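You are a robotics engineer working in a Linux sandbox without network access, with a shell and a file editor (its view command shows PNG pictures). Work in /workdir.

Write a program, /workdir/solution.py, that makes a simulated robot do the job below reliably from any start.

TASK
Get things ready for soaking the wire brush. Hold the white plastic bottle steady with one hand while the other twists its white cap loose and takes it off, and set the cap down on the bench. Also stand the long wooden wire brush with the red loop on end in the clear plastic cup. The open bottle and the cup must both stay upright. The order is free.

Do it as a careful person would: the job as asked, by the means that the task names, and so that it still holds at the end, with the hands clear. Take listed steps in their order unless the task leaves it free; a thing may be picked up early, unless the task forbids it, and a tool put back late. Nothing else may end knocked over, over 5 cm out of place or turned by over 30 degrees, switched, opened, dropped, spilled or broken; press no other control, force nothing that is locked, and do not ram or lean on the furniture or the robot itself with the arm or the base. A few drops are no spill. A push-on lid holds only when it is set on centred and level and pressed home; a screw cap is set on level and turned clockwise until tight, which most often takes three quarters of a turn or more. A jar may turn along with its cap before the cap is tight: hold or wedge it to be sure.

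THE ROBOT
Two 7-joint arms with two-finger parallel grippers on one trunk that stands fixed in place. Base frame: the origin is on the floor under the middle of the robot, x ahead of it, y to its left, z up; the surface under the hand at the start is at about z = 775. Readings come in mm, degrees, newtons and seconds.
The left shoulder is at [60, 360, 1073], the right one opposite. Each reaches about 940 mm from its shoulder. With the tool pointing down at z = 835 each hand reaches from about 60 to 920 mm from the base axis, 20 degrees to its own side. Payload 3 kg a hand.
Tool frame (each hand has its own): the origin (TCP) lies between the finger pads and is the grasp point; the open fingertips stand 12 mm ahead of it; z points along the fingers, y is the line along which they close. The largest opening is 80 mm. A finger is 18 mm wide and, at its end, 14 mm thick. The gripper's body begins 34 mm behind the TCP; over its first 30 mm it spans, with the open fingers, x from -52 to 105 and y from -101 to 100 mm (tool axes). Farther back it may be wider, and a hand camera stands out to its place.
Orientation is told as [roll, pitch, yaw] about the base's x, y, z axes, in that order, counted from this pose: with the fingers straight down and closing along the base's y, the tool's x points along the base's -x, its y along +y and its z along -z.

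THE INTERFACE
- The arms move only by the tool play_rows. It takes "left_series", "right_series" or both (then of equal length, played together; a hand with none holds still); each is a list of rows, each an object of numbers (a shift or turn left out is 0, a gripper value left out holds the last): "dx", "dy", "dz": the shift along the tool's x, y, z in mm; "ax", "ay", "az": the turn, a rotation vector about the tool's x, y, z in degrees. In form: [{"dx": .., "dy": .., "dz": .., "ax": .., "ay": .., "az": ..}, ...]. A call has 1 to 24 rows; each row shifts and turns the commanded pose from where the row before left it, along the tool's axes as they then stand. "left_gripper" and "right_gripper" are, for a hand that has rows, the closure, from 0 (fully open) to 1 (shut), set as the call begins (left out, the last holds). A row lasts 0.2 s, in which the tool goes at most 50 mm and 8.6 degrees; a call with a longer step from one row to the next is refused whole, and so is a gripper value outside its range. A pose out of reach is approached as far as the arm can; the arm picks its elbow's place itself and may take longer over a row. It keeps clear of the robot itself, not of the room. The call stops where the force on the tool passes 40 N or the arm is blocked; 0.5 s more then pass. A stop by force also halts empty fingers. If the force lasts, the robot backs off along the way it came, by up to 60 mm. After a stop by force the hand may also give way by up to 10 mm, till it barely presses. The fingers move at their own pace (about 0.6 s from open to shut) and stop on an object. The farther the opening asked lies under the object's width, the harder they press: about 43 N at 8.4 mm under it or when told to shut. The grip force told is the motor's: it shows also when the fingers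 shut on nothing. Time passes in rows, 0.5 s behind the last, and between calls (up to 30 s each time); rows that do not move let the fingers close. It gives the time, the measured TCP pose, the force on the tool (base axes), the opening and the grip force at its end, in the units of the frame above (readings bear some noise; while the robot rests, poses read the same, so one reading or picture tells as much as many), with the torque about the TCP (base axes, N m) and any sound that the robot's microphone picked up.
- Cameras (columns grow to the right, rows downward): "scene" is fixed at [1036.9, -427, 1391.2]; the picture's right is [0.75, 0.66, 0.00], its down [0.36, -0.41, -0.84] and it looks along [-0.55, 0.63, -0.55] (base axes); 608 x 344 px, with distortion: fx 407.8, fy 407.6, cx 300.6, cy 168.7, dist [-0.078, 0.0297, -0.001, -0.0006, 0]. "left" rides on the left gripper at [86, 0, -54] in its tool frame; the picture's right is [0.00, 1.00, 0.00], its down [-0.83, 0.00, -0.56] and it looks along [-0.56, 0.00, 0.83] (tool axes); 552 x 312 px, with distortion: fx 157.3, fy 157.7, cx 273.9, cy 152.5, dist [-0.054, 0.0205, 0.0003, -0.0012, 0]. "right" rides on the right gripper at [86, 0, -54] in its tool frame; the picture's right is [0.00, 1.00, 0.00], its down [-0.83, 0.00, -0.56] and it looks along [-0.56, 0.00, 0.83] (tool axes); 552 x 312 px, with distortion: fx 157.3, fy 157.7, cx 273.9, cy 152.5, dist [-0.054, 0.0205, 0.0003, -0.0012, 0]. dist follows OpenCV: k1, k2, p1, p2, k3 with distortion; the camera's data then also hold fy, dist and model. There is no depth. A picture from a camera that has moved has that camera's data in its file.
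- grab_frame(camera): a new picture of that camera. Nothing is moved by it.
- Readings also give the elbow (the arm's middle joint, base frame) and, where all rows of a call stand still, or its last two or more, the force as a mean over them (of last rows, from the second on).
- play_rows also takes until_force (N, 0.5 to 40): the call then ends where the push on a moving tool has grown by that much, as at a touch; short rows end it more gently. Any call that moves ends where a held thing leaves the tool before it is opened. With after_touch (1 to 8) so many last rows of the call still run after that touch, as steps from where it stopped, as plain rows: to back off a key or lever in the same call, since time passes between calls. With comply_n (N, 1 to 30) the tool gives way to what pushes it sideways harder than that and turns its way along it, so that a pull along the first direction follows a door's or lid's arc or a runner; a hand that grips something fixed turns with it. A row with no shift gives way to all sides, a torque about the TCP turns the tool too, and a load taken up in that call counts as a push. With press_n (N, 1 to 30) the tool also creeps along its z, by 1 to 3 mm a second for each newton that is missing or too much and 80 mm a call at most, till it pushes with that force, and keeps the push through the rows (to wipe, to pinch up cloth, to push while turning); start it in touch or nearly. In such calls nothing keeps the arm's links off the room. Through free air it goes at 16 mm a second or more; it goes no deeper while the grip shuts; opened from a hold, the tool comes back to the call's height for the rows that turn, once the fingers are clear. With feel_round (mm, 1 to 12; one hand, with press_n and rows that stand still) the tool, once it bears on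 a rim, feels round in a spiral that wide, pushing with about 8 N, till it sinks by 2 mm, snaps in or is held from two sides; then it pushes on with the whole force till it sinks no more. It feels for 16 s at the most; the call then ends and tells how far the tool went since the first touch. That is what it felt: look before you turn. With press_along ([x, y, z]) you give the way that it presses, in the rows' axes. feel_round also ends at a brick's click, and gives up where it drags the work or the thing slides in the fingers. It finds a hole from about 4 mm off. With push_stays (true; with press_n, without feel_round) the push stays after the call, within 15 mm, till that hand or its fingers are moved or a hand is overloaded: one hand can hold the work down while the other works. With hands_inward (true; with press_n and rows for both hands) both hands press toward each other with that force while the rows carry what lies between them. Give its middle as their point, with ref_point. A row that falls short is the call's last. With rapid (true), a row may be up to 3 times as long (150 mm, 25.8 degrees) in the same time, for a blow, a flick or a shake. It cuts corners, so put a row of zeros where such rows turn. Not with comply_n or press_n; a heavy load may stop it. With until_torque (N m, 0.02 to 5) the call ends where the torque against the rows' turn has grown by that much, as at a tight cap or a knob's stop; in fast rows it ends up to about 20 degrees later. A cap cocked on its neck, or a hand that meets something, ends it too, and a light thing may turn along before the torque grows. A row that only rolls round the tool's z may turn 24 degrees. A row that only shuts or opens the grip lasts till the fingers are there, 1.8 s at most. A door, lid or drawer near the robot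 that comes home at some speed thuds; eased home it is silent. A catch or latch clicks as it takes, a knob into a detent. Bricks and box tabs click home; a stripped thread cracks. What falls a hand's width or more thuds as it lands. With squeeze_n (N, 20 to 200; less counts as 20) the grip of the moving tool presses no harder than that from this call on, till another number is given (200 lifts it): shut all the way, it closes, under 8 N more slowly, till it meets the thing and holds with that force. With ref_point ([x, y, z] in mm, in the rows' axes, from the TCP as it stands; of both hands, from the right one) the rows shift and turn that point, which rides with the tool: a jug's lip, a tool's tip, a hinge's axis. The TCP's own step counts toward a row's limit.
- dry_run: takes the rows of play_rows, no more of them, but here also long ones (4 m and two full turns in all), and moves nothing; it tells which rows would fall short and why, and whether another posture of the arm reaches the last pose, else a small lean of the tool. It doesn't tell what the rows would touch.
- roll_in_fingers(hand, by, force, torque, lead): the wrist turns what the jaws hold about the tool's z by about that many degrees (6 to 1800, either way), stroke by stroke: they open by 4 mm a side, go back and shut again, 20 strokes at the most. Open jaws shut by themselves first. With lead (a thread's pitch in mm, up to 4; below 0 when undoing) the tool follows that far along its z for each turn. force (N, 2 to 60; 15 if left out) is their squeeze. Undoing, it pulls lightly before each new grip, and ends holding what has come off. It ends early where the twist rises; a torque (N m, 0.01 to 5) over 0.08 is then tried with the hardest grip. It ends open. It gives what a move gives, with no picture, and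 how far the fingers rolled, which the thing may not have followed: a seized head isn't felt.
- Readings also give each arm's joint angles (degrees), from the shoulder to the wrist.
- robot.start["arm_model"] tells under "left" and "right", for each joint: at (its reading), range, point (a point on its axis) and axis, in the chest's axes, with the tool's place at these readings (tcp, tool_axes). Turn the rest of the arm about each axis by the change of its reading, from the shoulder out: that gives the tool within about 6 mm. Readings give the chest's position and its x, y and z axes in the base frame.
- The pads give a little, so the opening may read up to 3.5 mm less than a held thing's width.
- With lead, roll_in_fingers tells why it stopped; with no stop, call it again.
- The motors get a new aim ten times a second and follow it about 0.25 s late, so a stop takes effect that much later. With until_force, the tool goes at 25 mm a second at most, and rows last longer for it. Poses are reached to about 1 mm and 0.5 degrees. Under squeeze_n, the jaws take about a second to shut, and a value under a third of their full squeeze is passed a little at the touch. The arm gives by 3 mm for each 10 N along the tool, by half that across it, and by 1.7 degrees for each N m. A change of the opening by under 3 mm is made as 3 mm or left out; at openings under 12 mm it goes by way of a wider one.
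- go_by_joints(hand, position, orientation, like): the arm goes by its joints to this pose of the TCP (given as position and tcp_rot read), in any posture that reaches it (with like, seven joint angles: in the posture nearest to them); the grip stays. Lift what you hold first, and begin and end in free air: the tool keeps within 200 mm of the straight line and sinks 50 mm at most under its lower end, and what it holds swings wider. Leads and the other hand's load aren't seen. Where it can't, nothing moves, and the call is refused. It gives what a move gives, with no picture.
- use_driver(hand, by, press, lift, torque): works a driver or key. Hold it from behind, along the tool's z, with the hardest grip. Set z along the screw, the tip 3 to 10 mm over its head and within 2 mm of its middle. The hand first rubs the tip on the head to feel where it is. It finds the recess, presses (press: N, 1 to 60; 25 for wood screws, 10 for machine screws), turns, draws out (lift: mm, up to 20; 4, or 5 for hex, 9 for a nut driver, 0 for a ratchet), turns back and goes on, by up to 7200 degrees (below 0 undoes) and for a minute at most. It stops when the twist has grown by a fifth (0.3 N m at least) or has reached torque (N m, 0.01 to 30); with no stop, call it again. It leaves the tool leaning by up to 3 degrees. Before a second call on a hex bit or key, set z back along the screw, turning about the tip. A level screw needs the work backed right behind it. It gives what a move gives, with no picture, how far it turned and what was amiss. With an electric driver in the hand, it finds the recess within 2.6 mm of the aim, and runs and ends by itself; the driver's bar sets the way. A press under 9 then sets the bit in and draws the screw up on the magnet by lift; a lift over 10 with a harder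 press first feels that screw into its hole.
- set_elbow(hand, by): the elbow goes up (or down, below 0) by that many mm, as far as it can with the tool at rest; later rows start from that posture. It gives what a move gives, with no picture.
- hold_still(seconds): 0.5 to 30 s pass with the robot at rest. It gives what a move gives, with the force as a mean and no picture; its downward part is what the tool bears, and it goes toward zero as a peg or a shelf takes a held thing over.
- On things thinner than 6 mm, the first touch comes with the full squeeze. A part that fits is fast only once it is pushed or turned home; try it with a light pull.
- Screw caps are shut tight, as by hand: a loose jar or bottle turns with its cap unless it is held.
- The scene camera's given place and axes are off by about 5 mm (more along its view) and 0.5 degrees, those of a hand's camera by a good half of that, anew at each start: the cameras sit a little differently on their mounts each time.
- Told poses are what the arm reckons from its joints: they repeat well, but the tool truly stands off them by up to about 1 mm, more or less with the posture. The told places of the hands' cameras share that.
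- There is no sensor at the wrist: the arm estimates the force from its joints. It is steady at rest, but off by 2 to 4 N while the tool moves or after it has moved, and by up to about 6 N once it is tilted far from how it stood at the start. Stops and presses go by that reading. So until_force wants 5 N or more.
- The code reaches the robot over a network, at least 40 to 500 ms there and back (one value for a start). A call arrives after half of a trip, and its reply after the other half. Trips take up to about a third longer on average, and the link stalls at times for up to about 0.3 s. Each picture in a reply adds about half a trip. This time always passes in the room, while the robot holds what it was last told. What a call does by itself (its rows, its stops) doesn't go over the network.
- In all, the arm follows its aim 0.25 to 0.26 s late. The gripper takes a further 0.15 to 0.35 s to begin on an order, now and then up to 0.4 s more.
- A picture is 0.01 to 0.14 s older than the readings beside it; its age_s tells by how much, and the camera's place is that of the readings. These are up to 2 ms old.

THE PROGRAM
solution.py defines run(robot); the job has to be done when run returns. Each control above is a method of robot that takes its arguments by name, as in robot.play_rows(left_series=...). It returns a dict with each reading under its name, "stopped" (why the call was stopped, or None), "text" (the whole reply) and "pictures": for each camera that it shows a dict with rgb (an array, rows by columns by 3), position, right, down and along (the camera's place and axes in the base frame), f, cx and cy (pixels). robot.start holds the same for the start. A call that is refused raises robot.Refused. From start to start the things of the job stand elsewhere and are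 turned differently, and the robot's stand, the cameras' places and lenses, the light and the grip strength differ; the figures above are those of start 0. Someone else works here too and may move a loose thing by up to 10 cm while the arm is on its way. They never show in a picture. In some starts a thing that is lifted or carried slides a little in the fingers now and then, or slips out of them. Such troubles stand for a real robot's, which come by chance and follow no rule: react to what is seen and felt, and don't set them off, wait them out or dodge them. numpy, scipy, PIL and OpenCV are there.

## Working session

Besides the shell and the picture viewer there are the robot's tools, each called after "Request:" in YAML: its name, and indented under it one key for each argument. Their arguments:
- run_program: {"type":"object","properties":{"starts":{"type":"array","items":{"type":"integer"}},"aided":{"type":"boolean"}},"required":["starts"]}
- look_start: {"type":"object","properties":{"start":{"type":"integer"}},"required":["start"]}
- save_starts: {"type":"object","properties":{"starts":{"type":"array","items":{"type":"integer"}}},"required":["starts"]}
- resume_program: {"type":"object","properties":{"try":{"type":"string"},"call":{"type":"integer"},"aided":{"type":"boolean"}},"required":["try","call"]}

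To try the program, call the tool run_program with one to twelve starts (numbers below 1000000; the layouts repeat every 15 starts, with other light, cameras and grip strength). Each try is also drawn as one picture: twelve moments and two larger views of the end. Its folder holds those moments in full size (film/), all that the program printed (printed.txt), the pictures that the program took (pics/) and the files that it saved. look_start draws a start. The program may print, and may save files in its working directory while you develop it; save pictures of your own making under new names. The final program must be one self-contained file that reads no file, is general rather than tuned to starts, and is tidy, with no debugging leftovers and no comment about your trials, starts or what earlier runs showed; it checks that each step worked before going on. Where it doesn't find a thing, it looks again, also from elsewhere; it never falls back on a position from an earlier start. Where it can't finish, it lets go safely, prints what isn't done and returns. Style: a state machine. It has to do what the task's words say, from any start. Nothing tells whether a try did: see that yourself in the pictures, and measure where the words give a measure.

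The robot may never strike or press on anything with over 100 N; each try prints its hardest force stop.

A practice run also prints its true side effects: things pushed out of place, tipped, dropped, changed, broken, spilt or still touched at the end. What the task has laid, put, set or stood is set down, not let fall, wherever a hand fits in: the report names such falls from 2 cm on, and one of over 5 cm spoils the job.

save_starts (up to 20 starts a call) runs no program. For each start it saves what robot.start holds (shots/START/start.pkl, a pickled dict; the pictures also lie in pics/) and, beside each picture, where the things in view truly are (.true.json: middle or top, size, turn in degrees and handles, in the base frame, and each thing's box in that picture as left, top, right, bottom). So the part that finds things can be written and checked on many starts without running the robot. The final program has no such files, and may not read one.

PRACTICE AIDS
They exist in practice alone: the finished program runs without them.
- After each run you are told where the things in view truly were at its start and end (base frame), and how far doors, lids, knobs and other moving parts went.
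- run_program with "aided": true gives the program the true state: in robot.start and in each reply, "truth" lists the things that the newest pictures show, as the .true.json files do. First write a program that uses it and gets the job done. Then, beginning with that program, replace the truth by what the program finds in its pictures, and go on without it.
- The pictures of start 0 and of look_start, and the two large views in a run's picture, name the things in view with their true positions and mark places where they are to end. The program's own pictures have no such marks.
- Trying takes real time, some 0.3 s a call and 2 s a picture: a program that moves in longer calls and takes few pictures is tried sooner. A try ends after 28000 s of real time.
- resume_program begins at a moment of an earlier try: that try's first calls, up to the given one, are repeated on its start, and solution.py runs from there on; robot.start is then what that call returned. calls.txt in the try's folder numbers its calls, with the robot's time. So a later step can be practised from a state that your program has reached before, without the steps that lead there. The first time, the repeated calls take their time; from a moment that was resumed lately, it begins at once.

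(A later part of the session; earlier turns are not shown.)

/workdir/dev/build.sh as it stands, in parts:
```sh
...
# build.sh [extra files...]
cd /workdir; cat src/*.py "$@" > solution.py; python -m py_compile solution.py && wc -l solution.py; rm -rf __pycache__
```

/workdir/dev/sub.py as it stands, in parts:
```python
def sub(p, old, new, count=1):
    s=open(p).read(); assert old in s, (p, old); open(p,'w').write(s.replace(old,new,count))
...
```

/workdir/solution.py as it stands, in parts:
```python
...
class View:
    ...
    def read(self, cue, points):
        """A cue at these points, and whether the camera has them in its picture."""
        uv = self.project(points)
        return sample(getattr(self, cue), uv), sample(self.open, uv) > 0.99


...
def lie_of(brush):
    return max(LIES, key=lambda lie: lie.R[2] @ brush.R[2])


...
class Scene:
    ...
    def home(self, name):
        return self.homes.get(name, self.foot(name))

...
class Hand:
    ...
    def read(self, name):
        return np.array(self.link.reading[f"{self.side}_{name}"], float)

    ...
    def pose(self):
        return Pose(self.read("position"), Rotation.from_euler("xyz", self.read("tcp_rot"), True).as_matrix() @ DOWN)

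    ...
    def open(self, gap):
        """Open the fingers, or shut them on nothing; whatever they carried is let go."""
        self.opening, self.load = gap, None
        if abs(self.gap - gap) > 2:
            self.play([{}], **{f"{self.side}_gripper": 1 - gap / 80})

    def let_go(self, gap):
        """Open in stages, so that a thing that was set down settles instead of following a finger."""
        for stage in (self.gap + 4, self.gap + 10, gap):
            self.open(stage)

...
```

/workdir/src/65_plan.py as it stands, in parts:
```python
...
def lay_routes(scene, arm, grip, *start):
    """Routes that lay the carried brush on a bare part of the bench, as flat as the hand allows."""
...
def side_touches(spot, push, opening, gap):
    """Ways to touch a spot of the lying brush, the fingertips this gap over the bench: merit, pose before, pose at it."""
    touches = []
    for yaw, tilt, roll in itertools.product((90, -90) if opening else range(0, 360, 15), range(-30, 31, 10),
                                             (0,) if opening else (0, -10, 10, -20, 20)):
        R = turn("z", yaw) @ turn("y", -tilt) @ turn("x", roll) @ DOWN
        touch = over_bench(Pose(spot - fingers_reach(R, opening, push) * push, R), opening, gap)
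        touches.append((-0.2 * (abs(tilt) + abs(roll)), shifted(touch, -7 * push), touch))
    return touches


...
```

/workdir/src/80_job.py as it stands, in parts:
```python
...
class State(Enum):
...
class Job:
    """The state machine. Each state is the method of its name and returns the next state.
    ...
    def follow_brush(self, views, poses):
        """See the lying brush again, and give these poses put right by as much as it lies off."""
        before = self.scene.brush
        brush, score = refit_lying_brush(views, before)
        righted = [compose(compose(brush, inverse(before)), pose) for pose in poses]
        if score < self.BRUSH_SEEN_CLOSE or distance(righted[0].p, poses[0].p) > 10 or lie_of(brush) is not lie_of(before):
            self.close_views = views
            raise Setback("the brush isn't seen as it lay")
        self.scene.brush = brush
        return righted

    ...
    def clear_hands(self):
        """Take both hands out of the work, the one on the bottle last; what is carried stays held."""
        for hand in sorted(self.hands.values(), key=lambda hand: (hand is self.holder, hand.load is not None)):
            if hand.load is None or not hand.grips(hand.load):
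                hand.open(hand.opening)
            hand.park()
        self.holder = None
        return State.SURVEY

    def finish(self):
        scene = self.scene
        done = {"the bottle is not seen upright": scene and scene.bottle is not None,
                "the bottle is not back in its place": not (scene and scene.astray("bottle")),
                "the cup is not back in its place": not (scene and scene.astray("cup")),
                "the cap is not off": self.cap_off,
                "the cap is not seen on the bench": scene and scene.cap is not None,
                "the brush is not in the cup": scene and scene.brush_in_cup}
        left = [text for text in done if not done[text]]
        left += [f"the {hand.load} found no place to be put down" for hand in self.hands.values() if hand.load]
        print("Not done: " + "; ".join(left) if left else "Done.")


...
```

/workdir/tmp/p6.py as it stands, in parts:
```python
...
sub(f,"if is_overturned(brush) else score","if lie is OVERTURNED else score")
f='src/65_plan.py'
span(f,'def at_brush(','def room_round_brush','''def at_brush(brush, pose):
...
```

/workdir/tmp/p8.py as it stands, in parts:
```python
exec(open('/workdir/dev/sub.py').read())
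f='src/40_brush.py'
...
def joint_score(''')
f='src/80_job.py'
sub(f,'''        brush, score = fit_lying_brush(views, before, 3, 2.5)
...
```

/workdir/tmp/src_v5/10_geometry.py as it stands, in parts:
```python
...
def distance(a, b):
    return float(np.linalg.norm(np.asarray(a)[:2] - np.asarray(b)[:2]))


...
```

View /workdir/runs/043_start211/film.png

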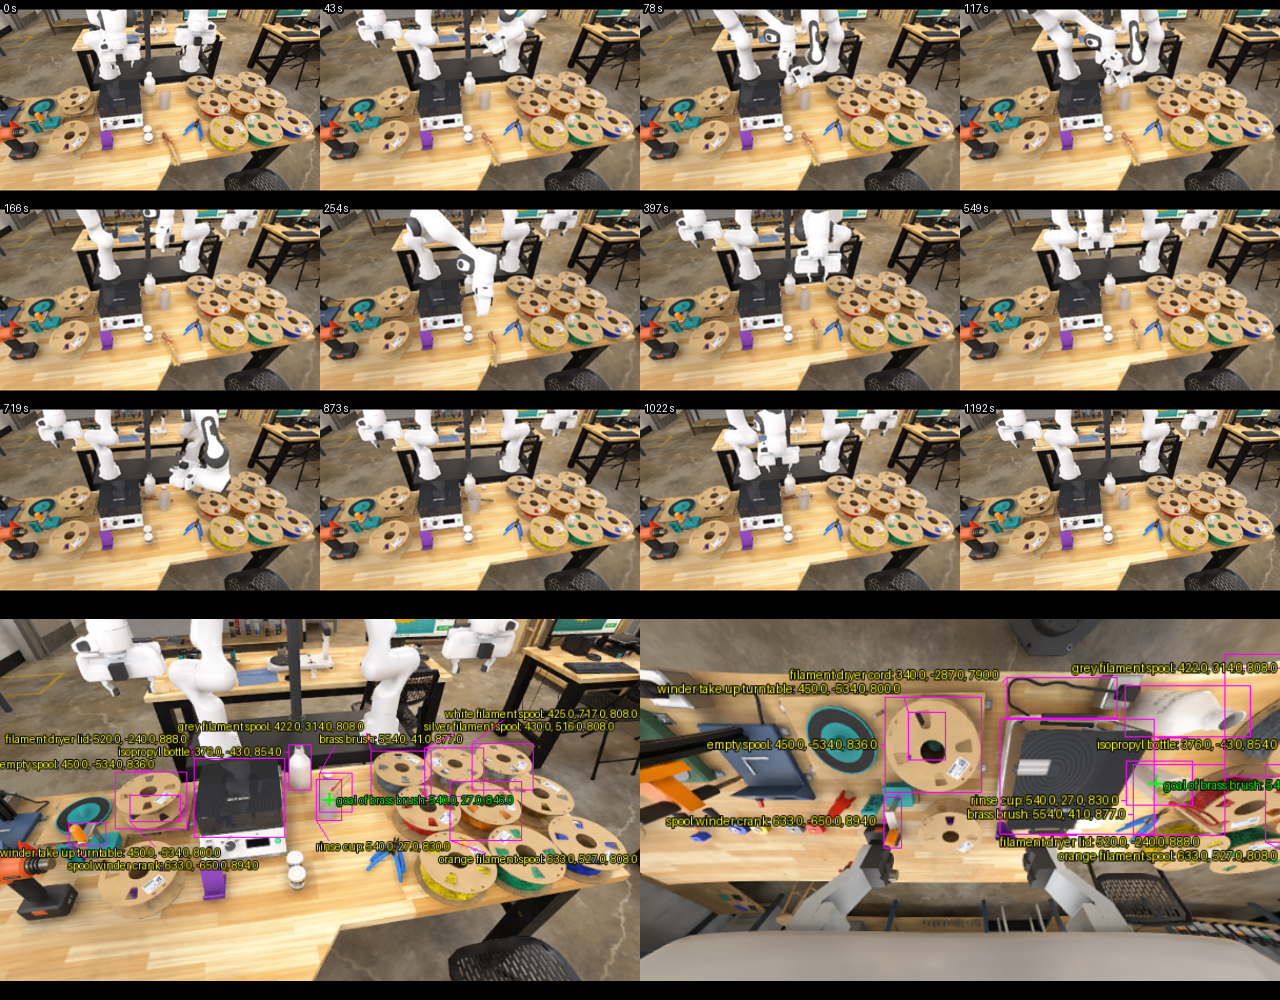

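```bash
cd /workdir && export OMP_NUM_THREADS=1; cat src/10_geometry.py src/60_arm.py; cat > dev/lint.py <<'E'
import ast,re,collections
src=open('/workdir/solution.py').read(); t=ast.parse(src)
for i,l in enumerate(src.split('\n'),1):
    if len(l)>120: print('long',i,len(l),l.strip()[:70])
words=collections.Counter(re.findall(r'[A-Za-z_]\w*',src))
for n in ast.walk(t):
    names=[]
    if isinstance(n,(ast.FunctionDef,ast.ClassDef)): names=[n.name]
    elif isinstance(n,ast.Name) and isinstance(n.ctx,ast.Store): names=[n.id]
    elif isinstance(n,ast.Attribute) and isinstance(n.ctx,ast.Store): names=[n.attr]
    elif isinstance(n,ast.alias): names=[n.asname or n.name]
    elif isinstance(n,ast.arg): names=[n.arg]
    for a in names:
        if words[a]==1 and a.upper() not in words: print('once',a)
for f in ast.walk(t):
    if isinstance(f,ast.FunctionDef):
        st={n.id for n in ast.walk(f) if isinstance(n,ast.Name) and isinstance(n.ctx,ast.Store)}|{a.arg for a in f.args.args}
        ld={n.id for n in ast.walk(f) if isinstance(n,ast.Name) and isinstance(n.ctx,ast.Load)}
        if st-ld-{'_','self'}: print('unused in',f.name,st-ld-{'_','self'})
E
dev/build.sh; python dev/lint.py
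```

```text
"""Open the white bottle with two hands and stand the wire brush in the clear cup.

Units are mm, degrees and newtons; places are in the robot's base frame.
"""
import itertools
from collections import Counter, namedtuple
from enum import Enum, auto

import cv2
import numpy as np
from scipy import ndimage
from scipy.interpolate import CubicSpline
from scipy.spatial import cKDTree
from scipy.spatial.transform import Rotation

BENCH = 775.0
BENCH_MIDDLE, BENCH_SPAN = np.array([660.0, 0.0, BENCH]), 400  # the square that is searched
UP = np.array([0.0, 0.0, 1.0])
DOWN = np.diag([-1.0, 1.0, -1.0])  # tool axes with the fingers straight down
TRUNK_RADIUS = 40.0
SIDE = {"left": 1, "right": -1}


# ---------------------------------------------------------------- geometry

Pose = namedtuple("Pose", "p R")
IDENTITY = Pose(np.zeros(3), np.eye(3))


def turn(axis, degrees):
    """Rotation matrices about a unit vector, or about "x", "y" or "z"."""
    if isinstance(axis, str):
        axis = np.eye(3)["xyz".index(axis)]
    return Rotation.from_rotvec(np.radians(np.asarray(degrees, float))[..., None] * axis).as_matrix()


def angle_between(Ra, Rb):
    return np.degrees(Rotation.from_matrix(Ra.T @ Rb).magnitude())


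def place(pose, points):
    return np.asarray(points, float) @ pose.R.T + pose.p


def compose(a, b):
    return Pose(place(a, b.p), a.R @ b.R)


def inverse(pose):
    return Pose(-pose.R.T @ pose.p, pose.R.T)


def shifted(pose, by):
    return Pose(pose.p + by, pose.R)


def raised(pose, by):
    return shifted(pose, by * UP)


def at_height(xy, z):
    return np.array([xy[0], xy[1], z], float)


def heading(degrees):
    return turn("z", degrees)[..., 0]


def distance(a, b):
    return float(np.linalg.norm(np.asarray(a)[:2] - np.asarray(b)[:2]))


def ring(radius, z, count=48):
    return radius * heading(np.linspace(0, 360, count, endpoint=False)) + z * UP


def box_points(low, high, step):
    """Points on the faces of a box."""
    axes = [np.linspace(a, b, max(2, int(np.ceil((b - a) / step)) + 1)) for a, b in zip(low, high)]
    grid = np.stack(np.meshgrid(*axes, indexing="ij"), -1).reshape(-1, 3)
    return grid[(np.isclose(grid, low) | np.isclose(grid, high)).any(1)]



# ---------------------------------------------------------------- the arms' shape and reach

HAND_CAMERA = np.array([86.0, 0.0, -54.0])


def as_spheres(points):
    return np.c_[points, np.zeros(len(points))]


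def hand_body():
    """Spheres (x, y, z, radius) that cover the hand without its fingers, in its tool frame."""
    boxes = [((-21, -101, -40), (21, 101, -34)), ((-31, -101, -100), (31, 101, -55)),
             ((-52, -17, -80), (-31, 17, -42)), ((76, -13, -80), (106, 13, -48))]
    lumps = [(0, 0, -135, 50), (0, 0, -175, 48), (0, -66, -122, 33), (0, 66, -122, 33), (55, 0, -82, 12)]
    return np.vstack([as_spheres(box_points(low, high, 22)) for low, high in boxes] + [lumps])


HAND_BODY = hand_body()


def hand_fingers(gap):
    finger = np.vstack([box_points((-9, gap / 2, -6), (9, gap / 2 + 14, 12), 20),
                        box_points((-10, gap / 2 + 8, -34), (10, gap / 2 + 26, -15), 20)])
    return as_spheres(np.vstack([finger, finger * [1, -1, 1]]))


class Arm:
    """Kinematics of one arm, for many postures at once."""

    WRIST_BACK, WRIST_OFFSET, FULL_STRETCH = 207.0, 88.0, 712.0
    # distances from the wrist toward the elbow, and toward the side on which the forearm bulges
    FOREARM = ((340, 0), (270, 0), (205, 12), (140, 55), (70, 78), (0, 85), (0, 35), (0, -15))
    RADII = np.array([85, 70, 72, 66, 64, 50, 48, 53, 52, 54, 52, 52, 52])

    def __init__(self, start, side):
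        model = start["arm_model"][side]
        chest = Pose(np.array(start["chest position"], float), np.array(start["chest axes"], float).T)
        self.side = side
        self.zero = np.array(model["at"])
        self.low, self.high = np.array(model["range"]).T
        self.points = place(chest, model["point"])
        self.axes = np.array(model["axis"]) @ chest.R.T
        self.axes /= np.linalg.norm(self.axes, axis=1, keepdims=True)
        self.tool = compose(chest, Pose(model["tcp"], Rotation.from_matrix(model["tool_axes"]).as_matrix().T))
        self.seeds = np.array([(swing, 20, twist, 110, roll, 60, spin) for swing, twist in ((20, 0), (80, -50))
                               for roll in (-110, 0, 110) for spin in (-150, -45, 60)], float)

    def forward(self, q):
        """Tool poses, and a point on each joint's axis and that axis."""
        R, shift = np.tile(np.eye(3), (len(q), 1, 1)), np.zeros((len(q), 3))
        points, axes = np.empty((2, len(q), 7, 3))
        for j in range(7):
            points[:, j], axes[:, j] = R @ self.points[j] + shift, R @ self.axes[j]
            R = R @ turn(self.axes[j], q[:, j] - self.zero[j])
            shift = points[:, j] - R @ self.points[j]
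        return Pose(R @ self.tool.p + shift, R @ self.tool.R), points, axes

    def solve(self, goal, q, steps):
        """Postures near q that reach the goals, kept off the joints' ends, and whether they do."""
        for left in range(steps, -1, -1):
            tool, points, axes = self.forward(q)
            miss = np.hstack([(goal.p - tool.p) / 300,
                              Rotation.from_matrix(goal.R @ tool.R.transpose(0, 2, 1)).as_rotvec()])
            if left == 0:
                return q, np.linalg.norm(miss, axis=1) < 0.008
            Jt = np.concatenate([np.cross(axes, tool.p[:, None] - points) / 300, axes], 2)
            J = Jt.transpose(0, 2, 1)
            ease = (np.maximum(self.low + 35 - q, 0) - np.maximum(q - self.high + 35, 0)) * 0.005 * (left > 3)
            change = ease + (Jt @ np.linalg.solve(J @ Jt + 1e-3 * np.eye(6),
                                                  miss[..., None] - J @ ease[..., None]))[..., 0]
            change *= np.minimum(1, 0.35 / (np.abs(change).max(1, keepdims=True) + 1e-9))
            q = np.clip(q + np.degrees(change), self.low, self.high)

    def leeway(self, q):
        return np.minimum(q - self.low, self.high - q).min(-1)

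    def links(self, q):
        """Middles of the spheres (RADII) that cover the arm from the elbow to the wrist."""
        tool, points, axes = self.forward(q)
        elbow, wrist = points[:, 3], points[:, 4]
        inward, bulge = SIDE[self.side] * axes[:, 4], -SIDE[self.side] * axes[:, 5]
        fore = [wrist + back * inward + out * bulge for back, out in self.FOREARM]
        near, far = (tool.p - (self.WRIST_BACK + back) * tool.R[:, :, 2] for back in (0, 42))
        return np.stack([elbow, points[:, 2], *fore, (wrist + near) / 2 - 5 * bulge, near, far], 1)

    def spheres(self, q, gap):
        """Spheres (x, y, z, radius) that cover the arm and its hand in one posture."""
        q, shape = np.atleast_2d(q), np.vstack([HAND_BODY, hand_fingers(gap)])
        tool = self.forward(q)[0]
        hand = np.c_[shape[:, :3] @ tool.R[0].T + tool.p[0], shape[:, 3]]
        return np.vstack([np.c_[self.links(q)[0], self.RADII], hand])

    def slack(self, pose):
        """How much of the arm's length is to spare at a tool pose."""
        x, y, z = ((self.points[0] - pose.p) @ pose.R).T
        return self.FULL_STRETCH - np.hypot(np.hypot(x, y) - self.WRIST_OFFSET, z + self.WRIST_BACK)

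    def gate(self, pose, height):
        """The pose at a height over this one, drawn in toward the robot until it is well in reach."""
        gate = Pose(at_height(pose.p, max(height, pose.p[2])), pose.R)
        for _ in range(30):
            if self.slack(gate) > 45:
                break
            gate = shifted(gate, [-15, 0, 0])
        return gate
2056 solution.py
long 1206 122 """Ways to touch a spot of the lying brush, the fingertips this gap ov
long 1665 123 if score < self.BRUSH_SEEN_CLOSE or distance(righted[0].p, poses[0].p)
```

```bash
cd /workdir && export OMP_NUM_THREADS=1; cat > tmp/p9.py <<'E'
import glob,re
exec(open('/workdir/dev/sub.py').read())
sub('src/65_plan.py','"""Ways to touch a spot of the lying brush, the fingertips this gap over the bench: merit, pose before, pose at it."""','"""Ways to touch a spot of the lying brush, the fingertips this gap over the bench: merit, pose before, pose."""')
f='src/80_job.py'
sub(f,'''        if score < self.BRUSH_SEEN_CLOSE or distance(righted[0].p, poses[0].p) > 10 or lie_of(brush) is not lie_of(before):
''','''        alike = distance(righted[0].p, poses[0].p) < 10 and lie_of(brush) is lie_of(before)
        if score < self.BRUSH_SEEN_CLOSE or not alike:
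''')
sub(f,'''    def finish(self):
        scene = self.scene
''','''    def finish(self):
        """Let go of anything that stands on the bench, and tell what isn't done."""
        for hand in self.hands.values():
            if hand.load is None and not hand.parked:
                with suppress(Setback):
                    hand.let_go(hand.opening)
        scene = self.scene
''')
sub(f,"hand.let_go(hand.opening)","hand.open(hand.opening)")
sub('src/10_geometry.py','from enum import','from contextlib import suppress\nfrom enum import')
for i,p in enumerate(sorted(glob.glob('src/*.py'))):
    s=open(p).read().strip('\n')+'\n'
    open(p,'w').write(('\n\n' if i else '')+s)
E
python tmp/p9.py; dev/build.sh; python dev/lint.py; python - <<'E'
import re
s=open('/workdir/solution.py').read(); print(len(re.findall(r'\n\n\n\n',s)), re.findall(r'.*\n\n\n# -----.*',s)[:2])
E
cat > dev/force.py <<'E'

_with_brush = Job.things_to_do_with_brush
def _forced(self, hand):
    if min(distance(self.scene.home('bottle'), p) for p in ((541, -86), (581, -125))) < 8 and not self.visits[State.LAY_BRUSH_DOWN]:
        if hand.parked: yield State.LAY_BRUSH_DOWN, lay_routes(self.scene, hand.arm, hand.grip)
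    else: yield from _with_brush(self, hand)
Job.things_to_do_with_brush = _forced
E
dev/build.sh dev/hook.py dev/force.py && python dev/smoke.py runs/037_start116
```

```text
2070 solution.py
0 ['SIDE = {"left": 1, "right": -1}\n\n\n# ---------------------------------------------------------------- geometry', '    return grid[(np.isclose(grid, low) | np.isclose(grid, high)).any(1)]\n\n\n# ---------------------------------------------------------------- pictures']
2152 solution.py
State.PREPARE
State.SURVEY
State.CHOOSE
State.HOLD_BOTTLE
hold_bottle State.UNSCREW
```

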